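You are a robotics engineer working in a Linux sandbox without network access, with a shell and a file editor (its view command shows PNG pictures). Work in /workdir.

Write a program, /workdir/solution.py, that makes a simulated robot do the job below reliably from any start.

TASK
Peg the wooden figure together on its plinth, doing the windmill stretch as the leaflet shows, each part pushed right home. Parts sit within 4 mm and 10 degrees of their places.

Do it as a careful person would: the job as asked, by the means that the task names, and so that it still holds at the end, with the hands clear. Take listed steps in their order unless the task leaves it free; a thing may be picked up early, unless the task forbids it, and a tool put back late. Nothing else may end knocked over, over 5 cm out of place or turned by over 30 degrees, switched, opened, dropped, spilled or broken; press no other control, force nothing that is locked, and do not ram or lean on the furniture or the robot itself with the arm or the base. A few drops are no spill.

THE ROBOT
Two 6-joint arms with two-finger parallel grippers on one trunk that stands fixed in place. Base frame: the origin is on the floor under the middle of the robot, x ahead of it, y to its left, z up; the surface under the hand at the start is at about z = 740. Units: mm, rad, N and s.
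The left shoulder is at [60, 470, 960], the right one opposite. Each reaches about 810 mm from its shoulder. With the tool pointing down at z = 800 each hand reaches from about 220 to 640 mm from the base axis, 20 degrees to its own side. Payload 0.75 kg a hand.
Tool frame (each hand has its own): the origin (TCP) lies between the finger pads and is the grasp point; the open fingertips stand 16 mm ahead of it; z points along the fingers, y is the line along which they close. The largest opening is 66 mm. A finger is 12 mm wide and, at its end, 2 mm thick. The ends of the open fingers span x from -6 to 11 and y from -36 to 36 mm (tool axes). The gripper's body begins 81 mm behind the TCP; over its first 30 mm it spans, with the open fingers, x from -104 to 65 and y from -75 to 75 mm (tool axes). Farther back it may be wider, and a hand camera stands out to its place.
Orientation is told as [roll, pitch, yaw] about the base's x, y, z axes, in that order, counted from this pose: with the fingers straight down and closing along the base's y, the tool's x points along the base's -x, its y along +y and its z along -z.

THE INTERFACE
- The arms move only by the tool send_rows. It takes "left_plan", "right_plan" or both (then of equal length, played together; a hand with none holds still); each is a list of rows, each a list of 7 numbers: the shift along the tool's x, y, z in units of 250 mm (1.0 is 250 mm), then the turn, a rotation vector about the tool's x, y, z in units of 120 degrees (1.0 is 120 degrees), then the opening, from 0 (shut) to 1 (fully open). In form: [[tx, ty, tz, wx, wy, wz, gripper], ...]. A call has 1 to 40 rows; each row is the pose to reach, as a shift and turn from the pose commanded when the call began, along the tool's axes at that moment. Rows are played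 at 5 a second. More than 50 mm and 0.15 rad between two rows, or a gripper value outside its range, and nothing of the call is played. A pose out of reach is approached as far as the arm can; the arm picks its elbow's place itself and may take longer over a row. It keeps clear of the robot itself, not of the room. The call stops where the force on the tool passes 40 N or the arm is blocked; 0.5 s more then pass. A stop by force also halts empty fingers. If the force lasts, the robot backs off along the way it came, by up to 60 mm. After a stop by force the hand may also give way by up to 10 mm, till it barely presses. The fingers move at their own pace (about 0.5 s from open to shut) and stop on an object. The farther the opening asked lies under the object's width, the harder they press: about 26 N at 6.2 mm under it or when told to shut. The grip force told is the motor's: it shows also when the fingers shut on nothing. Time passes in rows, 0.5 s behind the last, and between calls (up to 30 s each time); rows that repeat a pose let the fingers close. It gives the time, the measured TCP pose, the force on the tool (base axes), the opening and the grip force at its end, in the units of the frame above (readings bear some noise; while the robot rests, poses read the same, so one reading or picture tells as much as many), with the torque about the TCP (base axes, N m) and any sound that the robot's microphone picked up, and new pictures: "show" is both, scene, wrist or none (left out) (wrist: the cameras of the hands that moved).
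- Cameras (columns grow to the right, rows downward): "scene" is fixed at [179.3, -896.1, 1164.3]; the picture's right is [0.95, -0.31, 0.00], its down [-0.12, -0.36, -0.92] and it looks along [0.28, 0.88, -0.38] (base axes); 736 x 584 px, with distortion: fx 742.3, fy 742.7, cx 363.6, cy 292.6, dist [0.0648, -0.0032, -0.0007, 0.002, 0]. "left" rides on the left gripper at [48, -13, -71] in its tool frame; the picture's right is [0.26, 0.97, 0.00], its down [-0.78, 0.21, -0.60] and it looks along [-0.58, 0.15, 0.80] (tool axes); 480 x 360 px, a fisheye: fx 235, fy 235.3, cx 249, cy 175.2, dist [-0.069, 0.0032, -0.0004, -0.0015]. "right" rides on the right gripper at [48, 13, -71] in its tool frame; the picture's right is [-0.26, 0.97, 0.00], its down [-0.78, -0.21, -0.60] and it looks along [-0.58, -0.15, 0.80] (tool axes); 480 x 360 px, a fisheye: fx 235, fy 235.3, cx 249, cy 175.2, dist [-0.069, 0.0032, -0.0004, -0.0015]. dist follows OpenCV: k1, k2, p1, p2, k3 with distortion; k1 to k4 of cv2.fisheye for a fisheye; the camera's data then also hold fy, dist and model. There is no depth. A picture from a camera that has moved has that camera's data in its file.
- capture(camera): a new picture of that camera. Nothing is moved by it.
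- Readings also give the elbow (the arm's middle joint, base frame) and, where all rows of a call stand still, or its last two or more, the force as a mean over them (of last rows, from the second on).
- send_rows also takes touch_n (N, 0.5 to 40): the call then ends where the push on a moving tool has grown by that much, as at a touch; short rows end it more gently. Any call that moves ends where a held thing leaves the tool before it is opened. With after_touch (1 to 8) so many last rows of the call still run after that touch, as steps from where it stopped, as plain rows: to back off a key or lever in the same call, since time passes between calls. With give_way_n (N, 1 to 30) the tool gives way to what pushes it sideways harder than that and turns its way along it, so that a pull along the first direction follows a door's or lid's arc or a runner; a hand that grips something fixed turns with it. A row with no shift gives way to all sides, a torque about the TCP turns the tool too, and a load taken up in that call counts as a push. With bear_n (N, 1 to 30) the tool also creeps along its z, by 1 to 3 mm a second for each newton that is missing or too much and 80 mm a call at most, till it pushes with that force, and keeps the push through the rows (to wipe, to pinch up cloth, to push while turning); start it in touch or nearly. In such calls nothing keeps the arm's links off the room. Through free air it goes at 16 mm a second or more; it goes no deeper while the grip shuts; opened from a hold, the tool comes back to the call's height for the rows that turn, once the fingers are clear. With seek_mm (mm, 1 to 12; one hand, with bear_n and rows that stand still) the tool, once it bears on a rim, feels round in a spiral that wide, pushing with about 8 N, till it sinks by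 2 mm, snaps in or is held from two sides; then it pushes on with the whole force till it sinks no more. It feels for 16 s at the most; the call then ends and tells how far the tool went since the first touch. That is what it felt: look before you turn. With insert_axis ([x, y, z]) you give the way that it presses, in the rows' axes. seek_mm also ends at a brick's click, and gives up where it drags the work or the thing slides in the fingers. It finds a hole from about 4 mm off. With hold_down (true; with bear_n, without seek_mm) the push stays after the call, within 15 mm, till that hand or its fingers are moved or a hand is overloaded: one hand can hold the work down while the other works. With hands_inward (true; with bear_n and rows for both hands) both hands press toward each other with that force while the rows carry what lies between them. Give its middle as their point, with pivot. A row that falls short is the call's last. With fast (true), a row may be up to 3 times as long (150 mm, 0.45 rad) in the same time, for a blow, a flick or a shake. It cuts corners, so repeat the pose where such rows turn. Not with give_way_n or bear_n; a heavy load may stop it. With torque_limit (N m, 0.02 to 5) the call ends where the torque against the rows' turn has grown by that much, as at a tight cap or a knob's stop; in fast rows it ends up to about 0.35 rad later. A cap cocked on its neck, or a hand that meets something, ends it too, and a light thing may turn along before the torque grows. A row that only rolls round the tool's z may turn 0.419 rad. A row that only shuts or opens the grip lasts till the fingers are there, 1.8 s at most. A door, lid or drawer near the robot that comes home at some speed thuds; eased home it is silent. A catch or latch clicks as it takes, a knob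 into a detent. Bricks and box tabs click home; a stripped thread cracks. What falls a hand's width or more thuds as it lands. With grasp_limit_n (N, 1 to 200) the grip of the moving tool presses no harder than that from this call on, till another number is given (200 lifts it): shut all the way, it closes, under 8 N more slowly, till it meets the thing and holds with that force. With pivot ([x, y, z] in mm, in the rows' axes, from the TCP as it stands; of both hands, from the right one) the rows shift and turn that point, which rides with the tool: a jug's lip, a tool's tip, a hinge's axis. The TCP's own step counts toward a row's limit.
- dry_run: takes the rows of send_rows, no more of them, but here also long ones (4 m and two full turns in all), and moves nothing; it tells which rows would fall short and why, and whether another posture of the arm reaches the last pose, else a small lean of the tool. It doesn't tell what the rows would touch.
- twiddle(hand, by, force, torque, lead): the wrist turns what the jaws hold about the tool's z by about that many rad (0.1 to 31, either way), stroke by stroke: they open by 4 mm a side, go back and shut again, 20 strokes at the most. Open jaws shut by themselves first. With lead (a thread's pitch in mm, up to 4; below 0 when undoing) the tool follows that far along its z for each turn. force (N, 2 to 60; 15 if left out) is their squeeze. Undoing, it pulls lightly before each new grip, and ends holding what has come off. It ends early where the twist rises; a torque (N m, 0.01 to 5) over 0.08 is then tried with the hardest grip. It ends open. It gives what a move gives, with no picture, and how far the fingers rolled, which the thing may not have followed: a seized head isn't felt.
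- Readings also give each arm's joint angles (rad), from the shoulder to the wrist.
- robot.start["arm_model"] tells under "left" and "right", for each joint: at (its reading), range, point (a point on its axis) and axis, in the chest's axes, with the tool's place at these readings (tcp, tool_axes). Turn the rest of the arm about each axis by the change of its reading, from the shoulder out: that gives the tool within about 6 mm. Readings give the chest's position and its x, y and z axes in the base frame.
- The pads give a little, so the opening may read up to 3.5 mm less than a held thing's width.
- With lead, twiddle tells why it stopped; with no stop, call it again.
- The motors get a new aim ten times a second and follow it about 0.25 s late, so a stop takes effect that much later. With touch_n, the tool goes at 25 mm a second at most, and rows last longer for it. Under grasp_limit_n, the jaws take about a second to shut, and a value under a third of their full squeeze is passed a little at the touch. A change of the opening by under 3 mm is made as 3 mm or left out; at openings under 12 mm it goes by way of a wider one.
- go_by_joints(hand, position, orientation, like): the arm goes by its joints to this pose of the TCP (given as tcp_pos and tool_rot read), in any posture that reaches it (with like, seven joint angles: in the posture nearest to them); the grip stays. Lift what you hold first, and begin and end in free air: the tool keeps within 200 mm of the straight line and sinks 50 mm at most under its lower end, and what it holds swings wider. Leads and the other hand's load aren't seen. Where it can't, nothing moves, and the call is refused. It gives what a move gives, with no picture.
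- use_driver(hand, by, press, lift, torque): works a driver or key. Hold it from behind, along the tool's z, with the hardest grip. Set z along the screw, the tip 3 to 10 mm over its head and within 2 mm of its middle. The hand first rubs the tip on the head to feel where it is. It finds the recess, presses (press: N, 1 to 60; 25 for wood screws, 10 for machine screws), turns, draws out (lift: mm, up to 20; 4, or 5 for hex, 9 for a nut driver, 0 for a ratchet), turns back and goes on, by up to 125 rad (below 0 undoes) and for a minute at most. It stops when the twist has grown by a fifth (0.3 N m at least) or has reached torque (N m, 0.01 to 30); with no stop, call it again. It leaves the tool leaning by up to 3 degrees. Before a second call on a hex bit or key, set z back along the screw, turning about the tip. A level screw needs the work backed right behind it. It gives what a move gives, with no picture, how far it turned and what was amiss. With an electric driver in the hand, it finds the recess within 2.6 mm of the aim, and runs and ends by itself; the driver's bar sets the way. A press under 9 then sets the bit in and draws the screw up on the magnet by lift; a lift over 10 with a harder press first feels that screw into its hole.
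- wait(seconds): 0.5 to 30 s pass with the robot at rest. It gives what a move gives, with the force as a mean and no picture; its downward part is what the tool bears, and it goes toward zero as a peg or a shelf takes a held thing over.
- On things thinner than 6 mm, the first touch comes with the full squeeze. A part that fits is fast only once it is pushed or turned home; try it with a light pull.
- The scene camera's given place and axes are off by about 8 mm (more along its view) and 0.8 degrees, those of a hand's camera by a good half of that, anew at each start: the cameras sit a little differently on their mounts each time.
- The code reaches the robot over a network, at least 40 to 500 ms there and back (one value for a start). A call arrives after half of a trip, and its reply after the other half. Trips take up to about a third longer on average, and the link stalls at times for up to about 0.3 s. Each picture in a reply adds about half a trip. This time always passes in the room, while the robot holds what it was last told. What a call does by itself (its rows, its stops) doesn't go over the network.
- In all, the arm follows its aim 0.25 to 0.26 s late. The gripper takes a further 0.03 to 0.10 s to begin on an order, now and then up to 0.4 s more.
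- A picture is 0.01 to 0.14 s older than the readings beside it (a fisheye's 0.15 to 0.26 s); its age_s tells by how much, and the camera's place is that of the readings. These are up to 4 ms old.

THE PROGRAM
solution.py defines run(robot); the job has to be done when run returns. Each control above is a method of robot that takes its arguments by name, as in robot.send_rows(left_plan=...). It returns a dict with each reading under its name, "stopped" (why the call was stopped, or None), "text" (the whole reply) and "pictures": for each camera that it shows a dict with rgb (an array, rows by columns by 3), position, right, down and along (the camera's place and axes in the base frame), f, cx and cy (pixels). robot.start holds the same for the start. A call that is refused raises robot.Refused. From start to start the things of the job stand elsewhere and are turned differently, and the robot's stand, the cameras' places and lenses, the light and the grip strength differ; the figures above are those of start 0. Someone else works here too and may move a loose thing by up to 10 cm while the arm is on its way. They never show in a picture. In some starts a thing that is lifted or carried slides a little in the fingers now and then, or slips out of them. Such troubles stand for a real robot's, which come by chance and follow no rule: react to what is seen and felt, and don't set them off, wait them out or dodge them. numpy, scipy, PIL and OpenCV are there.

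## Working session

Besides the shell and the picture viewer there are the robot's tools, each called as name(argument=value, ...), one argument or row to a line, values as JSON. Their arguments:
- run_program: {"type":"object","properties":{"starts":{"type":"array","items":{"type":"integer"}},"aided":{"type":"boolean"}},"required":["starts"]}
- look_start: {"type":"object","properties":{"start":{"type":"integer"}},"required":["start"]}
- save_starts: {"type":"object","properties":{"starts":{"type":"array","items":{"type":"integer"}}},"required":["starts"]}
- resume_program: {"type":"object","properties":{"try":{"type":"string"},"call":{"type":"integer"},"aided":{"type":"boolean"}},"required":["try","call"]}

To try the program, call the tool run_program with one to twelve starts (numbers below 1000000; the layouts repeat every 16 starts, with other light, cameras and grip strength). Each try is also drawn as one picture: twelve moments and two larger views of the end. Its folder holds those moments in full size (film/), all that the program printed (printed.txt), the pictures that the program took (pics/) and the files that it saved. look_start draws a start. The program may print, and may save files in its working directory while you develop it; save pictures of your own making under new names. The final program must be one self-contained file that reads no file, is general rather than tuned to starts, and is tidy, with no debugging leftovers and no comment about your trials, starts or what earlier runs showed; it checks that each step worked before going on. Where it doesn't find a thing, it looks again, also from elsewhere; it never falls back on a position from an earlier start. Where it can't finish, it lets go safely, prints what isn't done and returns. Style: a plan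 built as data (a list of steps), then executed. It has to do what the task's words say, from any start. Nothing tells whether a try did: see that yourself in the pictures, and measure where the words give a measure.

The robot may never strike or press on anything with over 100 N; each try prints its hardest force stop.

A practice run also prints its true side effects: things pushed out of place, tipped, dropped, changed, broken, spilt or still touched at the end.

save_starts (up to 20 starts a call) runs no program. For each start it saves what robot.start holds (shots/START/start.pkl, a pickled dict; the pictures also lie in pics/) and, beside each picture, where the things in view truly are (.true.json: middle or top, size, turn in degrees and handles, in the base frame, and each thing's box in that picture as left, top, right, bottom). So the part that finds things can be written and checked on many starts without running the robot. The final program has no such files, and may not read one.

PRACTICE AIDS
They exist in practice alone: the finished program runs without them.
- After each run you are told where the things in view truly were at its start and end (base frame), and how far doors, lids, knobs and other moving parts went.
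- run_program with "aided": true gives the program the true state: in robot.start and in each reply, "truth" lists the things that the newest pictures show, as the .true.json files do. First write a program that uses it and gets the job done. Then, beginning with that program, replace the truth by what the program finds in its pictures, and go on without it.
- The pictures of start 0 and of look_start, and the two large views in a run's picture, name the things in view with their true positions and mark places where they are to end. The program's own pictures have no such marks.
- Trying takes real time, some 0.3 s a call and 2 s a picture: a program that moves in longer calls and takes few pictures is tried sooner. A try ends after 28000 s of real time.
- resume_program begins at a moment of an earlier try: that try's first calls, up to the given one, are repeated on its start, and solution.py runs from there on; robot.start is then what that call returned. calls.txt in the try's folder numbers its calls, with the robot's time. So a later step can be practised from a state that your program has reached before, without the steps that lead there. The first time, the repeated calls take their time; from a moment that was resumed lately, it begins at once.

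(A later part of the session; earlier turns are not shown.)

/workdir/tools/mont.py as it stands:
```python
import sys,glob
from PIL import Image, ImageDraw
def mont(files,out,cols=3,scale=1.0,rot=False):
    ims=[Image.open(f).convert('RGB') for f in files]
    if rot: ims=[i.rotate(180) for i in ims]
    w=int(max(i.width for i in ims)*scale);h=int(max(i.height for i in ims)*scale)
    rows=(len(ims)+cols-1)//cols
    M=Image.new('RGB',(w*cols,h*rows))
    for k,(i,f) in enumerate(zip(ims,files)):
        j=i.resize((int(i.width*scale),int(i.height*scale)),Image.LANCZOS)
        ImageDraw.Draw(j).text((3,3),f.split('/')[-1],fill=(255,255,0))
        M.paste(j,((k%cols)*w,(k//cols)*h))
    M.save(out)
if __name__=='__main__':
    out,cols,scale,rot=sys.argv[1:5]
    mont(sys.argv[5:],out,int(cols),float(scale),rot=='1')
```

View /workdir/view/a.png

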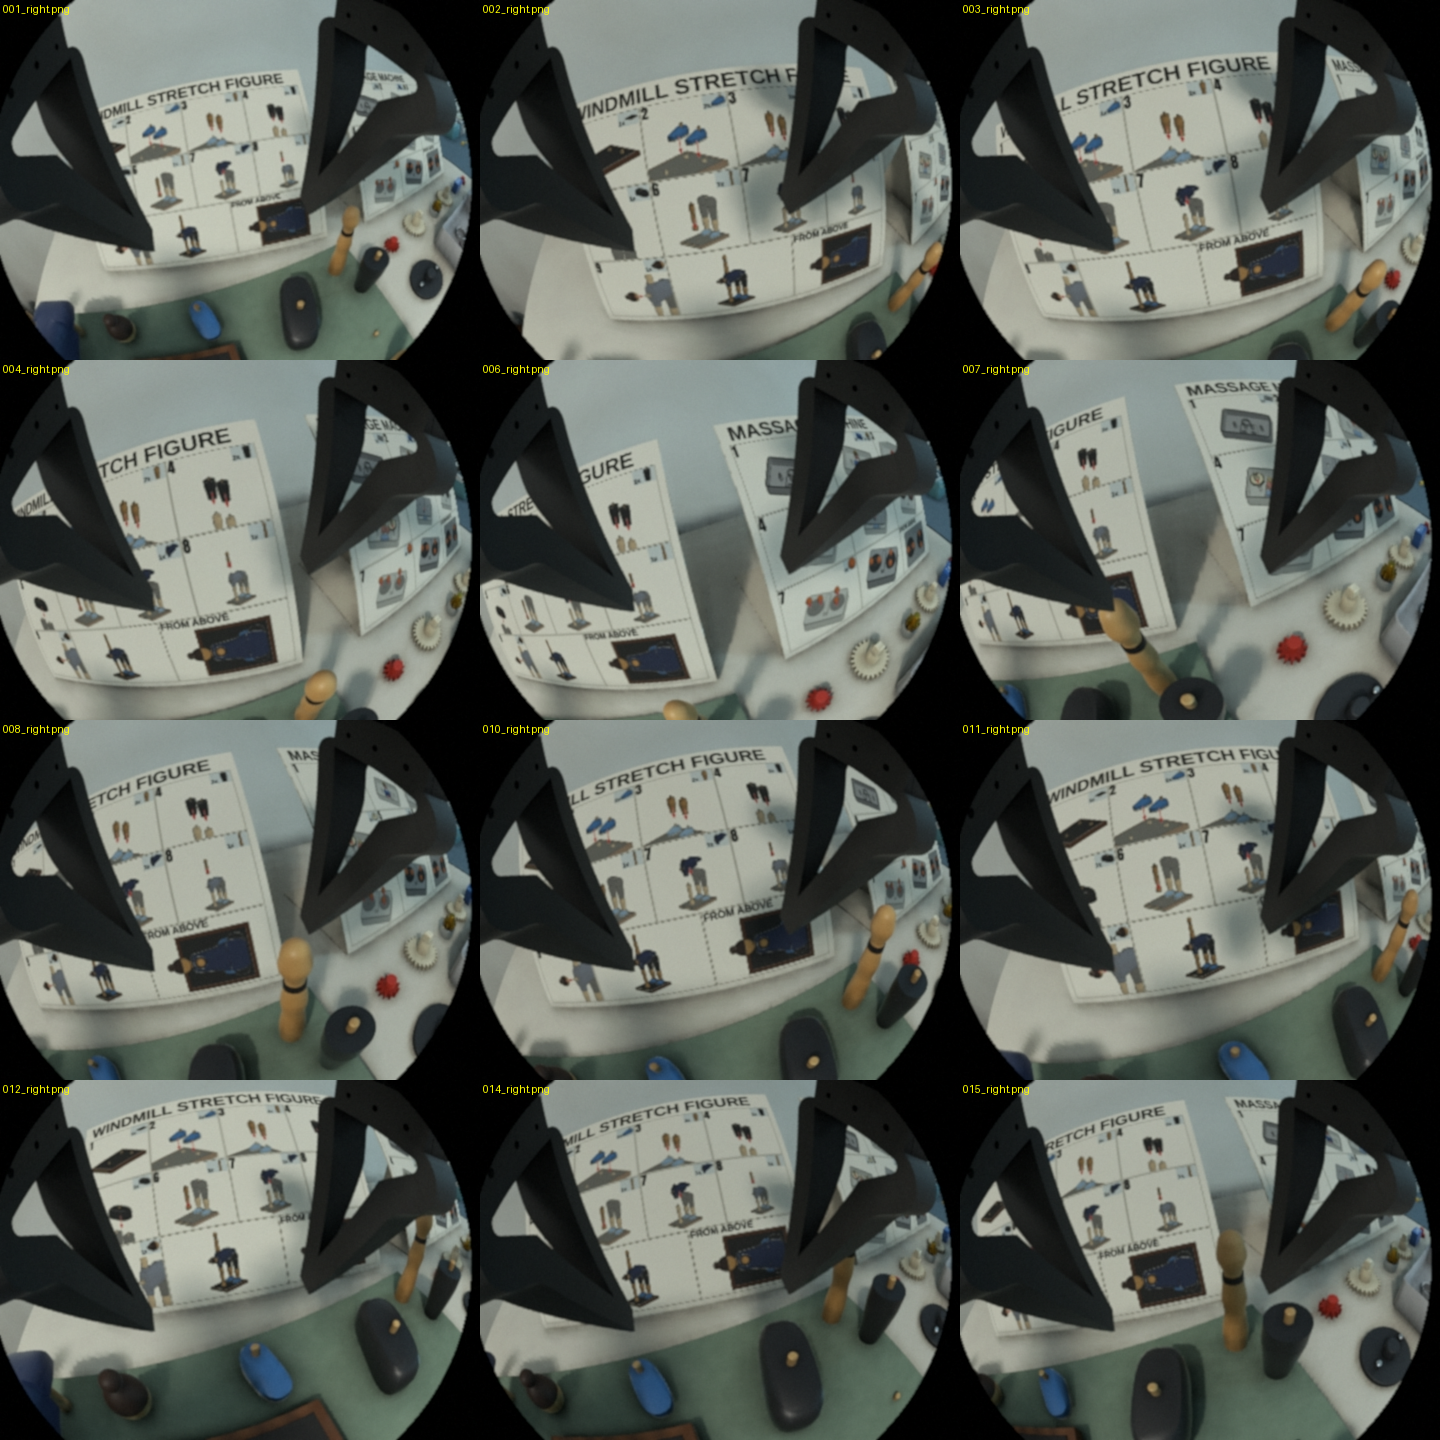

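View /workdir/runs/003_start0/film.png

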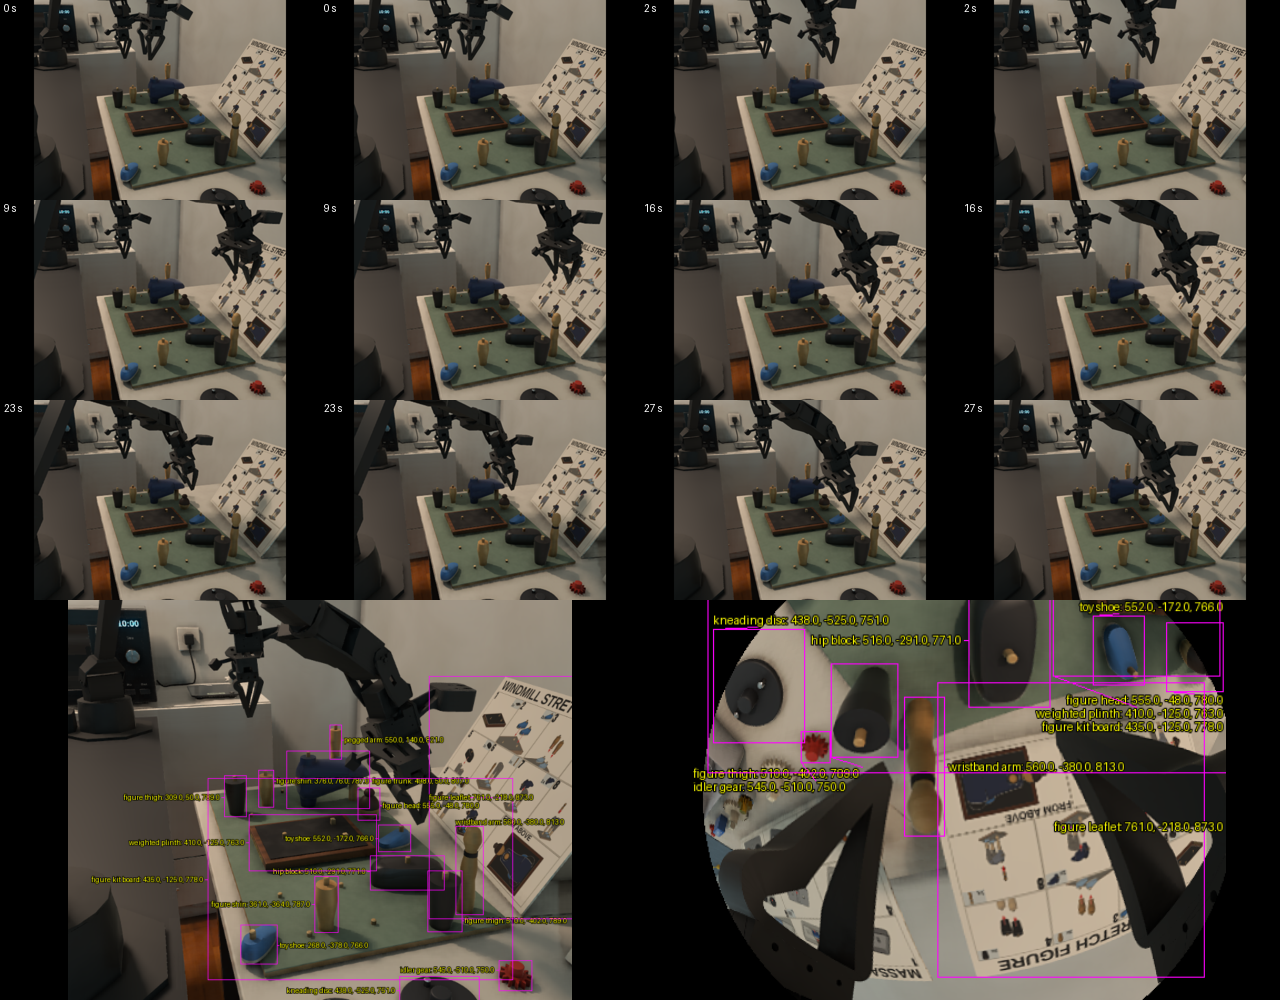

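```bash
cd /workdir; python3 - <<'E'
import sys; sys.path.insert(0,'tools')
from mont import mont
mont([f'shots/{s}/pics/000_left.png' for s in range(16)],'view/a.png',4,0.85,True)
mont([f'shots/{s}/pics/000_right.png' for s in range(16)],'view/b.png',4,0.85,True)
E
```

```text
(no output)
```

View /workdir/view/a.png

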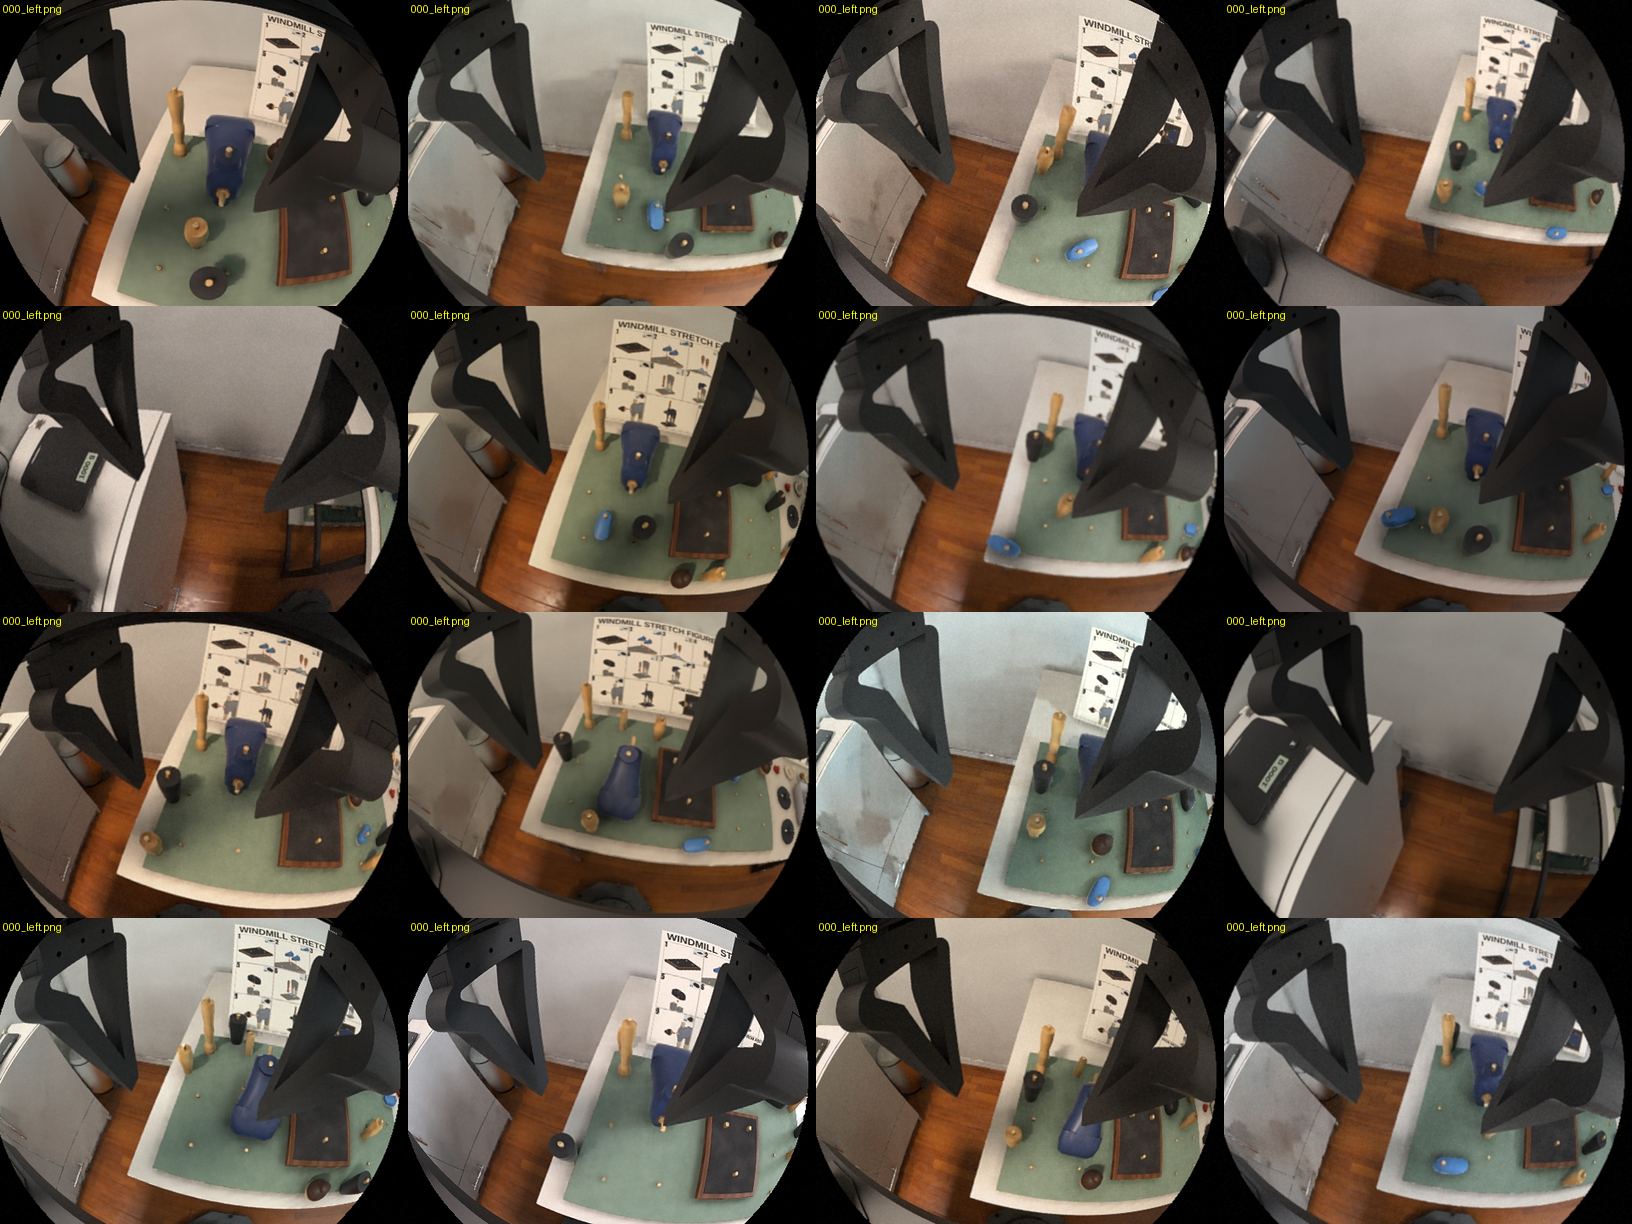

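View /workdir/view/b.png

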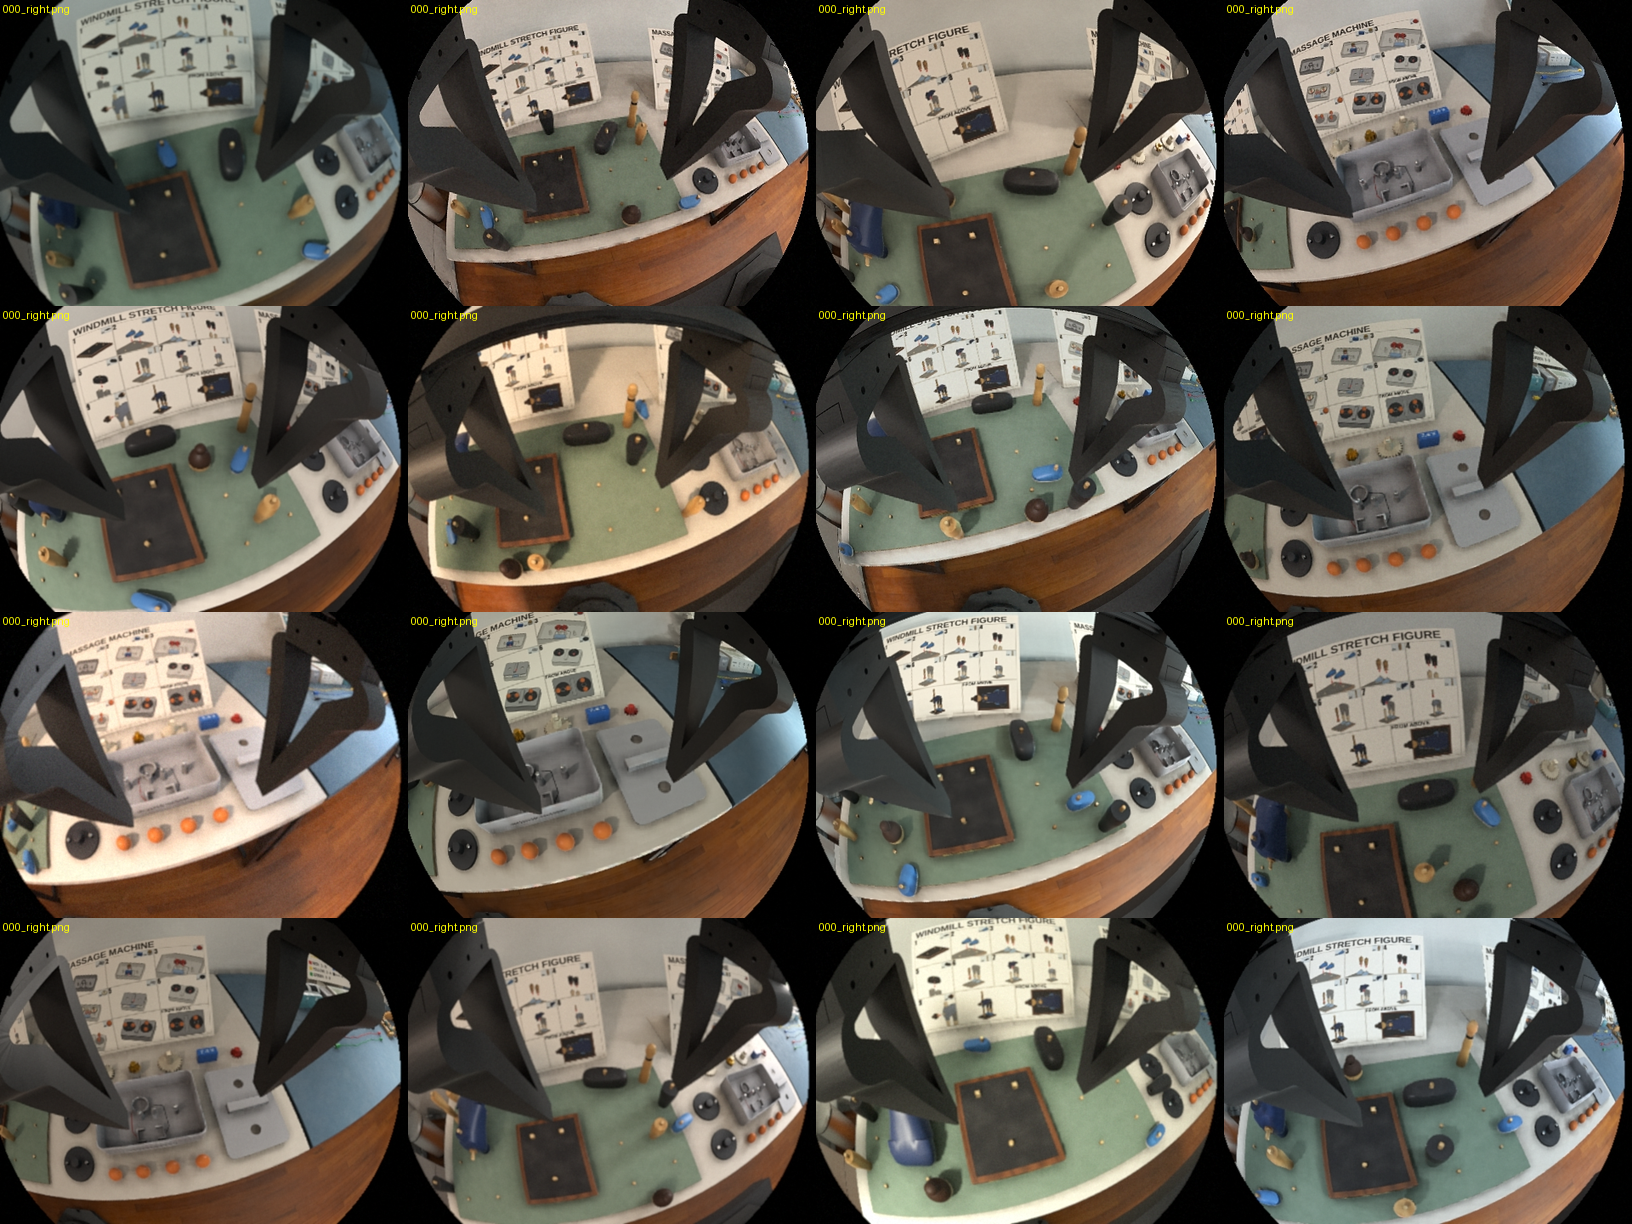

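```bash
mkdir -p /workdir/dev; cd /workdir; cat > dev/lib.py <<'E'
import numpy as np, pickle, time
from scipy.spatial.transform import Rotation as Rot
R0=np.diag([-1.,1,-1])
def rpy2R(r): return Rot.from_euler('xyz',r).as_matrix()@R0
def R2rpy(R): return Rot.from_matrix(R@R0).as_euler('xyz')
def Rz(a): c,s=np.cos(a),np.sin(a); return np.array([[c,-s,0],[s,c,0],[0,0,1.]])
def Ry(a): c,s=np.cos(a),np.sin(a); return np.array([[c,0,s],[0,1,0],[-s,0,c]])
def Rx(a): c,s=np.cos(a),np.sin(a); return np.array([[1,0,0],[0,c,-s],[0,s,c]])
SH={'left':np.array([60,470,960.]),'right':np.array([60,-470,960.])}
SG={'left':np.array([-1,1,1,-1,1,-1.]),'right':np.ones(6)}
L1=np.hypot(300,59.55);A1=np.arctan2(59.55,300);L2=300;L3=199.74
def q6(h,q7): return np.array(q7)[[0,1,3,4,5,6]]*SG[h]
def q7(h,q): q=q*SG[h]; return [q[0],q[1],0,q[2],q[3],q[4],q[5]]
def fk(h,q):
    A=Rz(q[0]); e=SH[h]+A@Ry(q[1]+A1)[:,2]*L1
    B=A@Ry(q[1]+q[2]); w=e+B[:,2]*L2
    R=B@Rz(q[3])@Ry(q[4])@Rz(q[5])
    return w+R[:,2]*L3,R
def ik(h,p,R,like=None):
    w=np.array(p)-R[:,2]*L3-SH[h]; d=np.linalg.norm(w)
    if d>L1+L2-3: return None
    f=np.arctan2(w[1],w[0]); r=np.hypot(w[0],w[1])
    a=np.arctan2(r,w[2])-np.arccos((L1*L1+d*d-L2*L2)/(2*L1*d))
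    b=np.pi-np.arccos((L1*L1+L2*L2-d*d)/(2*L1*L2))
    qa,qb=a-A1,b+A1
    M=(Rz(f)@Ry(qa+qb)).T@R
    t=np.arccos(np.clip(M[2,2],-1,1)); u=np.arctan2(M[1,2],M[0,2]); v=np.arctan2(M[2,1],-M[2,0])
    wr=lambda x:(x+np.pi)%(2*np.pi)-np.pi
    c=[np.array([f,qa,qb,u,t,v]),np.array([f,qa,qb,wr(u+np.pi),-t,wr(v+np.pi)])]
    if like is None: return c[0]
    return min(c,key=lambda q:np.abs(q-like).sum())
def toolR(az,tilt,roll=0.): return Rz(az)@Ry(-tilt)@R0@Rz(roll)
class Bot:
    def __init__(s,robot):
        s.r=robot; s.last=robot.start; s.log=[('start',{},robot.start,None)]
        s.cmd={h:[np.array(s.last[h+'_tcp_pos']),rpy2R(s.last[h+'_tool_rot'])] for h in SH}
        s.g={h:min(1,s.last[h+'_gripper_width']/65.9) for h in SH}
    def call(s,name,**k):
        r=getattr(s.r,name)(**k)
        if 'left_tcp_pos' in r: s.last=r
        s.log.append((name,k,r,{h:(c[0].copy(),c[1].copy()) for h,c in s.cmd.items()})); return r
    def pose(s,h): return np.array(s.last[h+'_tcp_pos']),rpy2R(s.last[h+'_tool_rot'])
    def q(s,h): return q6(h,s.last[h+'_joint angles'])
    def rows(s,h,poses,g=None):
        p0,Ra=s.cmd[h]
        if g is not None: s.g[h]=g
        return [list(Ra.T@(p-p0)/250)+list(Rot.from_matrix(Ra.T@R).as_rotvec()/np.radians(120))+[s.g[h]] for p,R in poses]
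    def play(s,h,poses,g=None,**k):
        rows=s.rows(h,poses,g); s.cmd[h]=[np.array(poses[-1][0],float),poses[-1][1]]
        r=s.call('send_rows',**{h+'_plan':rows},**k)
        if r['stopped'] or 'out of reach' in r['text']:
            print('!!',r['stopped'],[l for l in r['text'].split('\n') if 'reach' in l]); s.cmd[h]=list(s.pose(h))
        return r
    def line(s,h,p,R,step=30,hold=2):
        p0,Ra=s.cmd[h]; d=np.array(p)-p0; w=Rot.from_matrix(Ra.T@R).as_rotvec()
        n=int(max(1,np.ceil(np.linalg.norm(d)/step),np.ceil(np.linalg.norm(w)/0.12)))
        return [(p0+d*k/n,Ra@Rot.from_rotvec(w*k/n).as_matrix()) for k in list(range(1,n+1))+[n]*hold]
    def move(s,h,p,R,g=None,step=30,hold=2,**k):
        P=s.line(h,p,R,step,hold)
        while len(P)>40: s.play(h,P[:38],g); P=P[38:]
        return s.play(h,P,g,**k)
    def save(s,f='log.pkl'): pickle.dump(s.log,open(f,'wb'))
def thing(r,name):
    return [t for t in r['truth'] if t['name']==name]
E
cat > solution.py <<'E'
import sys; sys.path.insert(0,'/workdir/dev')
from lib import *
def run(robot):
    b=Bot(robot); rng=np.random.default_rng(0)
    o=np.array(thing(b.last,'pegged arm')[0]['centre'])-[140,265,821]
    b.move('left',[300,450,1050],toolR(0,0))
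    for h,other,park in (('right','left',None),('left','right',[300,-450,1050])):
        if park: b.move(other,park,toolR(0,0))
        n=0
        while n<24:
            p=o+[rng.uniform(-200,60),rng.uniform(-280,100) if h=='right' else rng.uniform(-50,280),rng.uniform(935,1050)]
            az0=np.arctan2(*(p-SH[h])[1::-1])
            R=toolR(az0+rng.uniform(-.9,.9),rng.uniform(-.3,.6),rng.uniform(-.8,.8))
            q=b.q(h); ok=True
            for pp,RR in b.line(h,p,R):
                q=ik(h,pp,RR,q)
                if q is None or q[4]<0.3 or q[4]>2.1 or abs(q[5])>2.9: ok=False;break
            if not ok: continue
            b.move(h,p,R,show='wrist',hold=3); n+=1
    b.save()
E
```

```text
(no output)
```

run_program(
  starts=[1,2,10],
  aided=true,
)

```text
start 1: the program ran to its end; ended at 158 s after 50 calls; force stops 0; side effects: none; picture: runs/004_start1/film.png
truly, at the start (base frame, mm): toy shoe middle [440.0, 51.0, 766.0], turned -77.0 degrees; toy shoe middle [373.0, -437.0, 764.0], turned 177.0 degrees; figure shin middle [458.0, 124.0, 787.0], turned 134.0 degrees; figure shin middle [588.0, -378.0, 787.0], turned 146.0 degrees; figure thigh middle [369.0, 9.0, 789.0], turned -180.0 degrees; figure thigh middle [692.0, -135.0, 789.0], turned 75.0 degrees; hip block middle [617.0, -291.0, 771.0], turned -36.0 degrees; pegged arm middle [650.0, 140.0, 821.0], turned -90.0 degrees; figure trunk middle [598.0, 50.0, 807.0], turned -90.0 degrees; wristband arm middle [660.0, -380.0, 813.0], turned -90.0 degrees; figure head middle [380.0, -282.0, 780.0], turned -76.0 degrees; weighted plinth middle [510.0, -125.0, 763.0], turned -90.0 degrees; figure kit board middle [535.0, -125.0, 778.0], turned -90.0 degrees
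truly, at the end (base frame, mm): toy shoe middle [440.0, 51.0, 766.0], turned -77.0 degrees; toy shoe middle [373.0, -437.0, 764.0], turned 177.0 degrees; figure shin middle [458.0, 124.0, 787.0], turned 134.0 degrees; figure shin middle [588.0, -378.0, 787.0], turned 146.0 degrees; figure thigh middle [369.0, 9.0, 789.0], turned -180.0 degrees; figure thigh middle [692.0, -135.0, 789.0], turned 75.0 degrees; hip block middle [617.0, -291.0, 771.0], turned -36.0 degrees; pegged arm middle [650.0, 140.0, 821.0], turned -90.0 degrees; figure trunk middle [598.0, 50.0, 807.0], turned -90.0 degrees; wristband arm middle [660.0, -380.0, 813.0], turned -90.0 degrees; figure head middle [380.0, -282.0, 780.0], turned -76.0 degrees; weighted plinth middle [510.0, -125.0, 763.0], turned -90.0 degrees; figure kit board middle [535.0, -125.0, 778.0], turned -90.0 degrees; kneading disc middle [420.0, -525.0, 751.0], turned -90.0 degrees; massage knob middle [391.0, -620.0, 753.0], turned 90.0 degrees; massage knob middle [391.0, -680.0, 753.0], turned 90.0 degrees

start 2: the program ran to its end; ended at 148 s after 50 calls; force stops 0; side effects: none; picture: runs/004_start2/film.png
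truly, at the start (base frame, mm): toy shoe middle [361.0, -4.0, 766.0], turned 36.0 degrees; toy shoe middle [276.0, -243.0, 766.0], turned -169.0 degrees; figure shin middle [503.0, 110.0, 787.0], turned 5.0 degrees; figure shin middle [337.0, -311.0, 787.0], turned 165.0 degrees; figure thigh middle [392.0, 118.0, 789.0], turned 145.0 degrees; figure thigh middle [424.0, -465.0, 789.0], turned -139.0 degrees; hip block middle [549.0, -339.0, 771.0], turned -111.0 degrees; pegged arm middle [550.0, 90.0, 821.0], turned -90.0 degrees; figure trunk middle [498.0, 0.0, 807.0], turned -90.0 degrees; wristband arm middle [560.0, -430.0, 813.0], turned -90.0 degrees; figure head middle [549.0, -166.0, 780.0], turned 129.0 degrees; weighted plinth middle [410.0, -175.0, 763.0], turned -90.0 degrees; figure kit board middle [435.0, -175.0, 778.0], turned -90.0 degrees; kneading disc middle [438.0, -575.0, 751.0], turned -90.0 degrees; kneading disc middle [320.0, -575.0, 751.0], turned -90.0 degrees; figure leaflet middle [767.0, -112.0, 873.0], turned -78.0 degrees
truly, at the end (base frame, mm): toy shoe middle [361.0, -4.0, 766.0], turned 36.0 degrees; toy shoe middle [276.0, -243.0, 766.0], turned -169.0 degrees; figure shin middle [503.0, 110.0, 787.0], turned 5.0 degrees; figure shin middle [337.0, -311.0, 787.0], turned 165.0 degrees; figure thigh middle [392.0, 118.0, 789.0], turned 145.0 degrees; figure thigh middle [424.0, -465.0, 789.0], turned -139.0 degrees; hip block middle [549.0, -339.0, 771.0], turned -111.0 degrees; pegged arm middle [550.0, 90.0, 821.0], turned -90.0 degrees; figure trunk middle [498.0, 0.0, 807.0], turned -90.0 degrees; wristband arm middle [560.0, -430.0, 813.0], turned -90.0 degrees; figure head middle [549.0, -166.0, 780.0], turned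 129.0 degrees; kneading disc middle [320.0, -575.0, 751.0], turned -90.0 degrees; kneading disc middle [438.0, -575.0, 751.0], turned -90.0 degrees; massage knob middle [291.0, -670.0, 753.0], turned 90.0 degrees; weighted plinth middle [410.0, -175.0, 763.0], turned -90.0 degrees; figure kit board middle [435.0, -175.0, 778.0], turned -90.0 degrees

start 10: the program ran to its end; ended at 146 s after 50 calls; force stops 0; side effects: none; picture: runs/004_start10/film.png
truly, at the start (base frame, mm): toy shoe middle [325.0, 51.0, 766.0], turned 73.0 degrees; toy shoe middle [402.0, -294.0, 766.0], turned 5.0 degrees; figure shin middle [426.0, 196.0, 787.0], turned -46.0 degrees; figure shin middle [534.0, -373.0, 787.0], turned -87.0 degrees; figure thigh middle [525.0, 202.0, 789.0], turned -98.0 degrees; figure thigh middle [338.0, -323.0, 789.0], turned 38.0 degrees; hip block middle [583.0, -228.0, 771.0], turned 175.0 degrees; pegged arm middle [600.0, 190.0, 821.0], turned -90.0 degrees; figure trunk middle [548.0, 100.0, 807.0], turned -90.0 degrees; wristband arm middle [610.0, -330.0, 813.0], turned -90.0 degrees; figure head middle [416.0, 66.0, 780.0], turned -52.0 degrees; weighted plinth middle [460.0, -75.0, 763.0], turned -90.0 degrees; figure kit board middle [485.0, -75.0, 778.0], turned -90.0 degrees; kneading disc middle [370.0, -475.0, 751.0], turned -90.0 degrees
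truly, at the end (base frame, mm): toy shoe middle [325.0, 51.0, 766.0], turned 73.0 degrees; toy shoe middle [402.0, -294.0, 766.0], turned 5.0 degrees; figure shin middle [426.0, 196.0, 787.0], turned -46.0 degrees; figure shin middle [534.0, -373.0, 787.0], turned -87.0 degrees; figure thigh middle [525.0, 202.0, 789.0], turned -98.0 degrees; figure thigh middle [338.0, -323.0, 789.0], turned 38.0 degrees; hip block middle [583.0, -228.0, 771.0], turned 175.0 degrees; pegged arm middle [600.0, 190.0, 821.0], turned -90.0 degrees; figure trunk middle [548.0, 100.0, 807.0], turned -90.0 degrees; wristband arm middle [610.0, -330.0, 813.0], turned -90.0 degrees; figure head middle [416.0, 66.0, 780.0], turned -52.0 degrees; weighted plinth middle [460.0, -75.0, 763.0], turned -90.0 degrees; figure kit board middle [485.0, -75.0, 778.0], turned -90.0 degrees; kneading disc middle [370.0, -475.0, 751.0], turned -90.0 degrees; massage knob middle [341.0, -570.0, 753.0], turned 90.0 degrees; massage knob middle [341.0, -630.0, 753.0], turned 90.0 degrees
```

```bash
ls /workdir/runs
```

```text
002_start1
003_start0
004_start1
004_start10
004_start2
```

```bash
cd /workdir; cat runs/004_start1/printed.txt | head; python3 tools/mont.py view/a.png 4 0.85 1 $(ls runs/004_start1/pics/*_right.png | sed -n 2,13p); python3 - <<'E'
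import sys; sys.path.insert(0,'dev')
from lib import *
np.set_printoptions(precision=3,suppress=True,linewidth=200)
L=pickle.load(open('runs/004_start1/log.pkl','rb'))
for name,k,r,cmd in L[2:14]:
    h='right'
    q=q6(h,r[h+'_joint angles']); p,R=fk(h,q)
    qc=ik(h,*cmd[h],q)
    pm,Rm=np.array(r[h+'_tcp_pos']),rpy2R(r[h+'_tool_rot'])
    c=r['pictures'][h]
    print('fk-read',(p-pm).round(1),'meas-cmd',(pm-cmd[h][0]).round(1),'dq',q-qc,'cam',(Rm.T@(c['position']-pm)).round(1),Rm.T@c['along'],c['age_s'])
E
```

```text
fk-read [-0.   0.4  0.5] meas-cmd [-0.5  3.7  6.1] dq [ 0.004 -0.012 -0.007  0.014  0.003 -0.005] cam [ 48.   13.5 -70.2] [-0.577 -0.153  0.802] 0.261
fk-read [ 0.1 -0.1  0.6] meas-cmd [ -2.3   2.4 -19.1] dq [ 0.002  0.025  0.018  0.01  -0.008  0.007] cam [ 47.5  13.4 -70.3] [-0.578 -0.153  0.801] 0.232
fk-read [-0.4 -0.1 -0.7] meas-cmd [ 1.7 -1.7 -5. ] dq [-0.007  0.02  -0.009  0.005  0.012 -0.011] cam [ 47.5  13.4 -70.1] [-0.577 -0.152  0.802] 0.244
fk-read [-0.   0.4 -0.2] meas-cmd [-2.4 -1.4  1.7] dq [-0.003 -0.013  0.015  0.006 -0.006 -0.003] cam [ 47.4  12.3 -70.3] [-0.576 -0.152  0.803] 0.239
fk-read [-0.  -0.2  0.3] meas-cmd [1.5 0.7 6.1] dq [-0.005 -0.006 -0.011  0.011  0.008 -0.005] cam [ 47.5  12.6 -70.2] [-0.576 -0.153  0.803] 0.237
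fk-read [ 0.2 -0.3  0.6] meas-cmd [ 1.7 -3.1  1.4] dq [-0.007 -0.006  0.004  0.     0.001 -0.005] cam [ 47.2  12.4 -70.2] [-0.577 -0.153  0.802] 0.239
fk-read [-0.3  0.  -0.1] meas-cmd [  1.5   4.1 -12.2] dq [ 0.003  0.036 -0.014  0.008  0.005  0.004] cam [ 46.9  12.4 -70.8] [-0.575 -0.153  0.804] 0.254
fk-read [-0.3 -0.1 -0.4] meas-cmd [ 2.7  0.9 -9.8] dq [-0.003  0.029 -0.011  0.002  0.013 -0.007] cam [ 47.7  12.2 -70.2] [-0.577 -0.153  0.802] 0.246
fk-read [0.1 0.1 0.2] meas-cmd [-3.1  1.7  1.5] dq [-0.    -0.012  0.009  0.014 -0.003  0.001] cam [ 47.5  12.2 -70.6] [-0.576 -0.154  0.803] 0.238
fk-read [-0.3  0.3  0.1] meas-cmd [1.4 0.2 4.4] dq [-0.005 -0.008 -0.006  0.01   0.003 -0.008] cam [ 47.2  12.8 -70.5] [-0.577 -0.153  0.802] 0.233
fk-read [-0.1 -0.5 -0.3] meas-cmd [-0.7 -3.4  1.3] dq [-0.003 -0.013  0.017  0.001 -0.003 -0.002] cam [ 47.6  13.4 -70.2] [-0.578 -0.153  0.801] 0.229
fk-read [ 0.2 -0.1 -0. ] meas-cmd [-2.2 -1.   2.4] dq [ 0.003 -0.011  0.011 -0.003 -0.001  0.007] cam [ 47.2  13.1 -70.1] [-0.577 -0.154  0.802] 0.25
```

View /workdir/view/a.png

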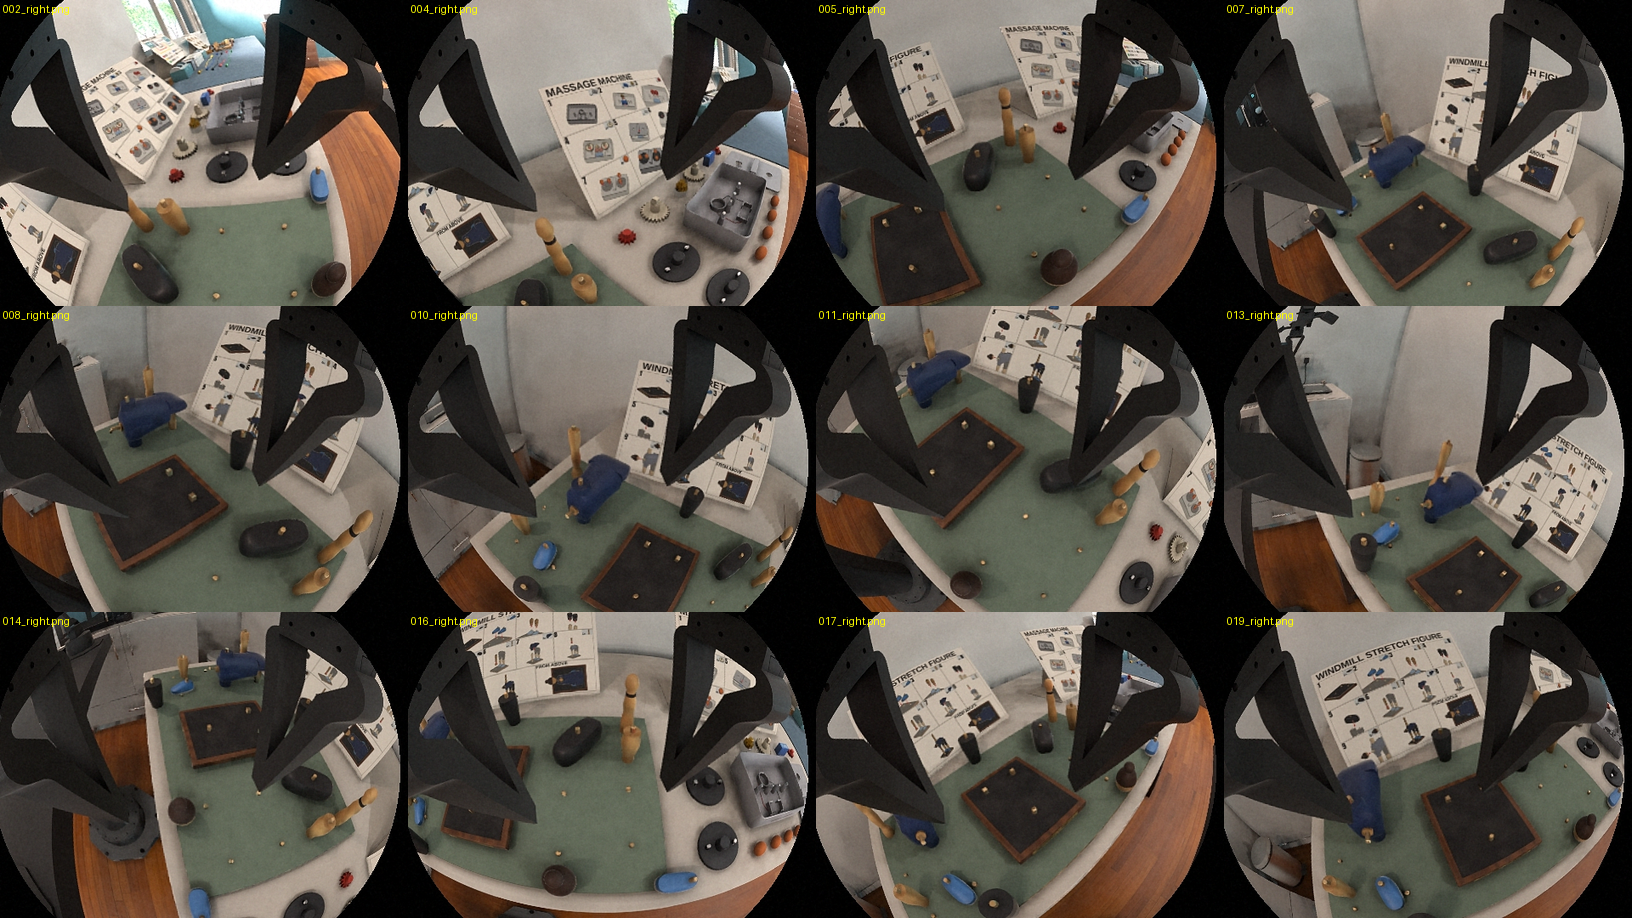

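```bash
cd /workdir; ls runs/004_start1/pics | head -8; python3 - <<'E'
from PIL import Image
def crop(f,b,s): 
    i=Image.open(f).crop(b); return i.resize((int(i.width*s),int(i.height*s)),Image.BICUBIC)
M=Image.new('RGB',(1600,1300))
M.paste(crop('shots/1/pics/000_scene.png',(50,300,470,550),3.8),(0,0))
M.paste(crop('shots/14/pics/000_scene.png',(100,310,440,410),3.5),(0,950))
M.save('view/a.png')
M=Image.new('RGB',(1600,1100))
M.paste(crop('shots/6/pics/000_scene.png',(430,180,736,440),3.0),(0,0))
M.paste(crop('shots/8/pics/000_scene.png',(70,180,310,450),2.8),(920,0))
M.paste(crop('shots/2/pics/000_scene.png',(460,260,736,430),2.0),(0,780))
M.paste(crop('shots/1/pics/000_scene.png',(0,280,240,450),2.0),(600,780))
M.save('view/b.png')
E
```

```text
000_left.json
000_left.png
000_right.json
000_right.png
000_scene.json
000_scene.png
002_right.json
002_right.png
```

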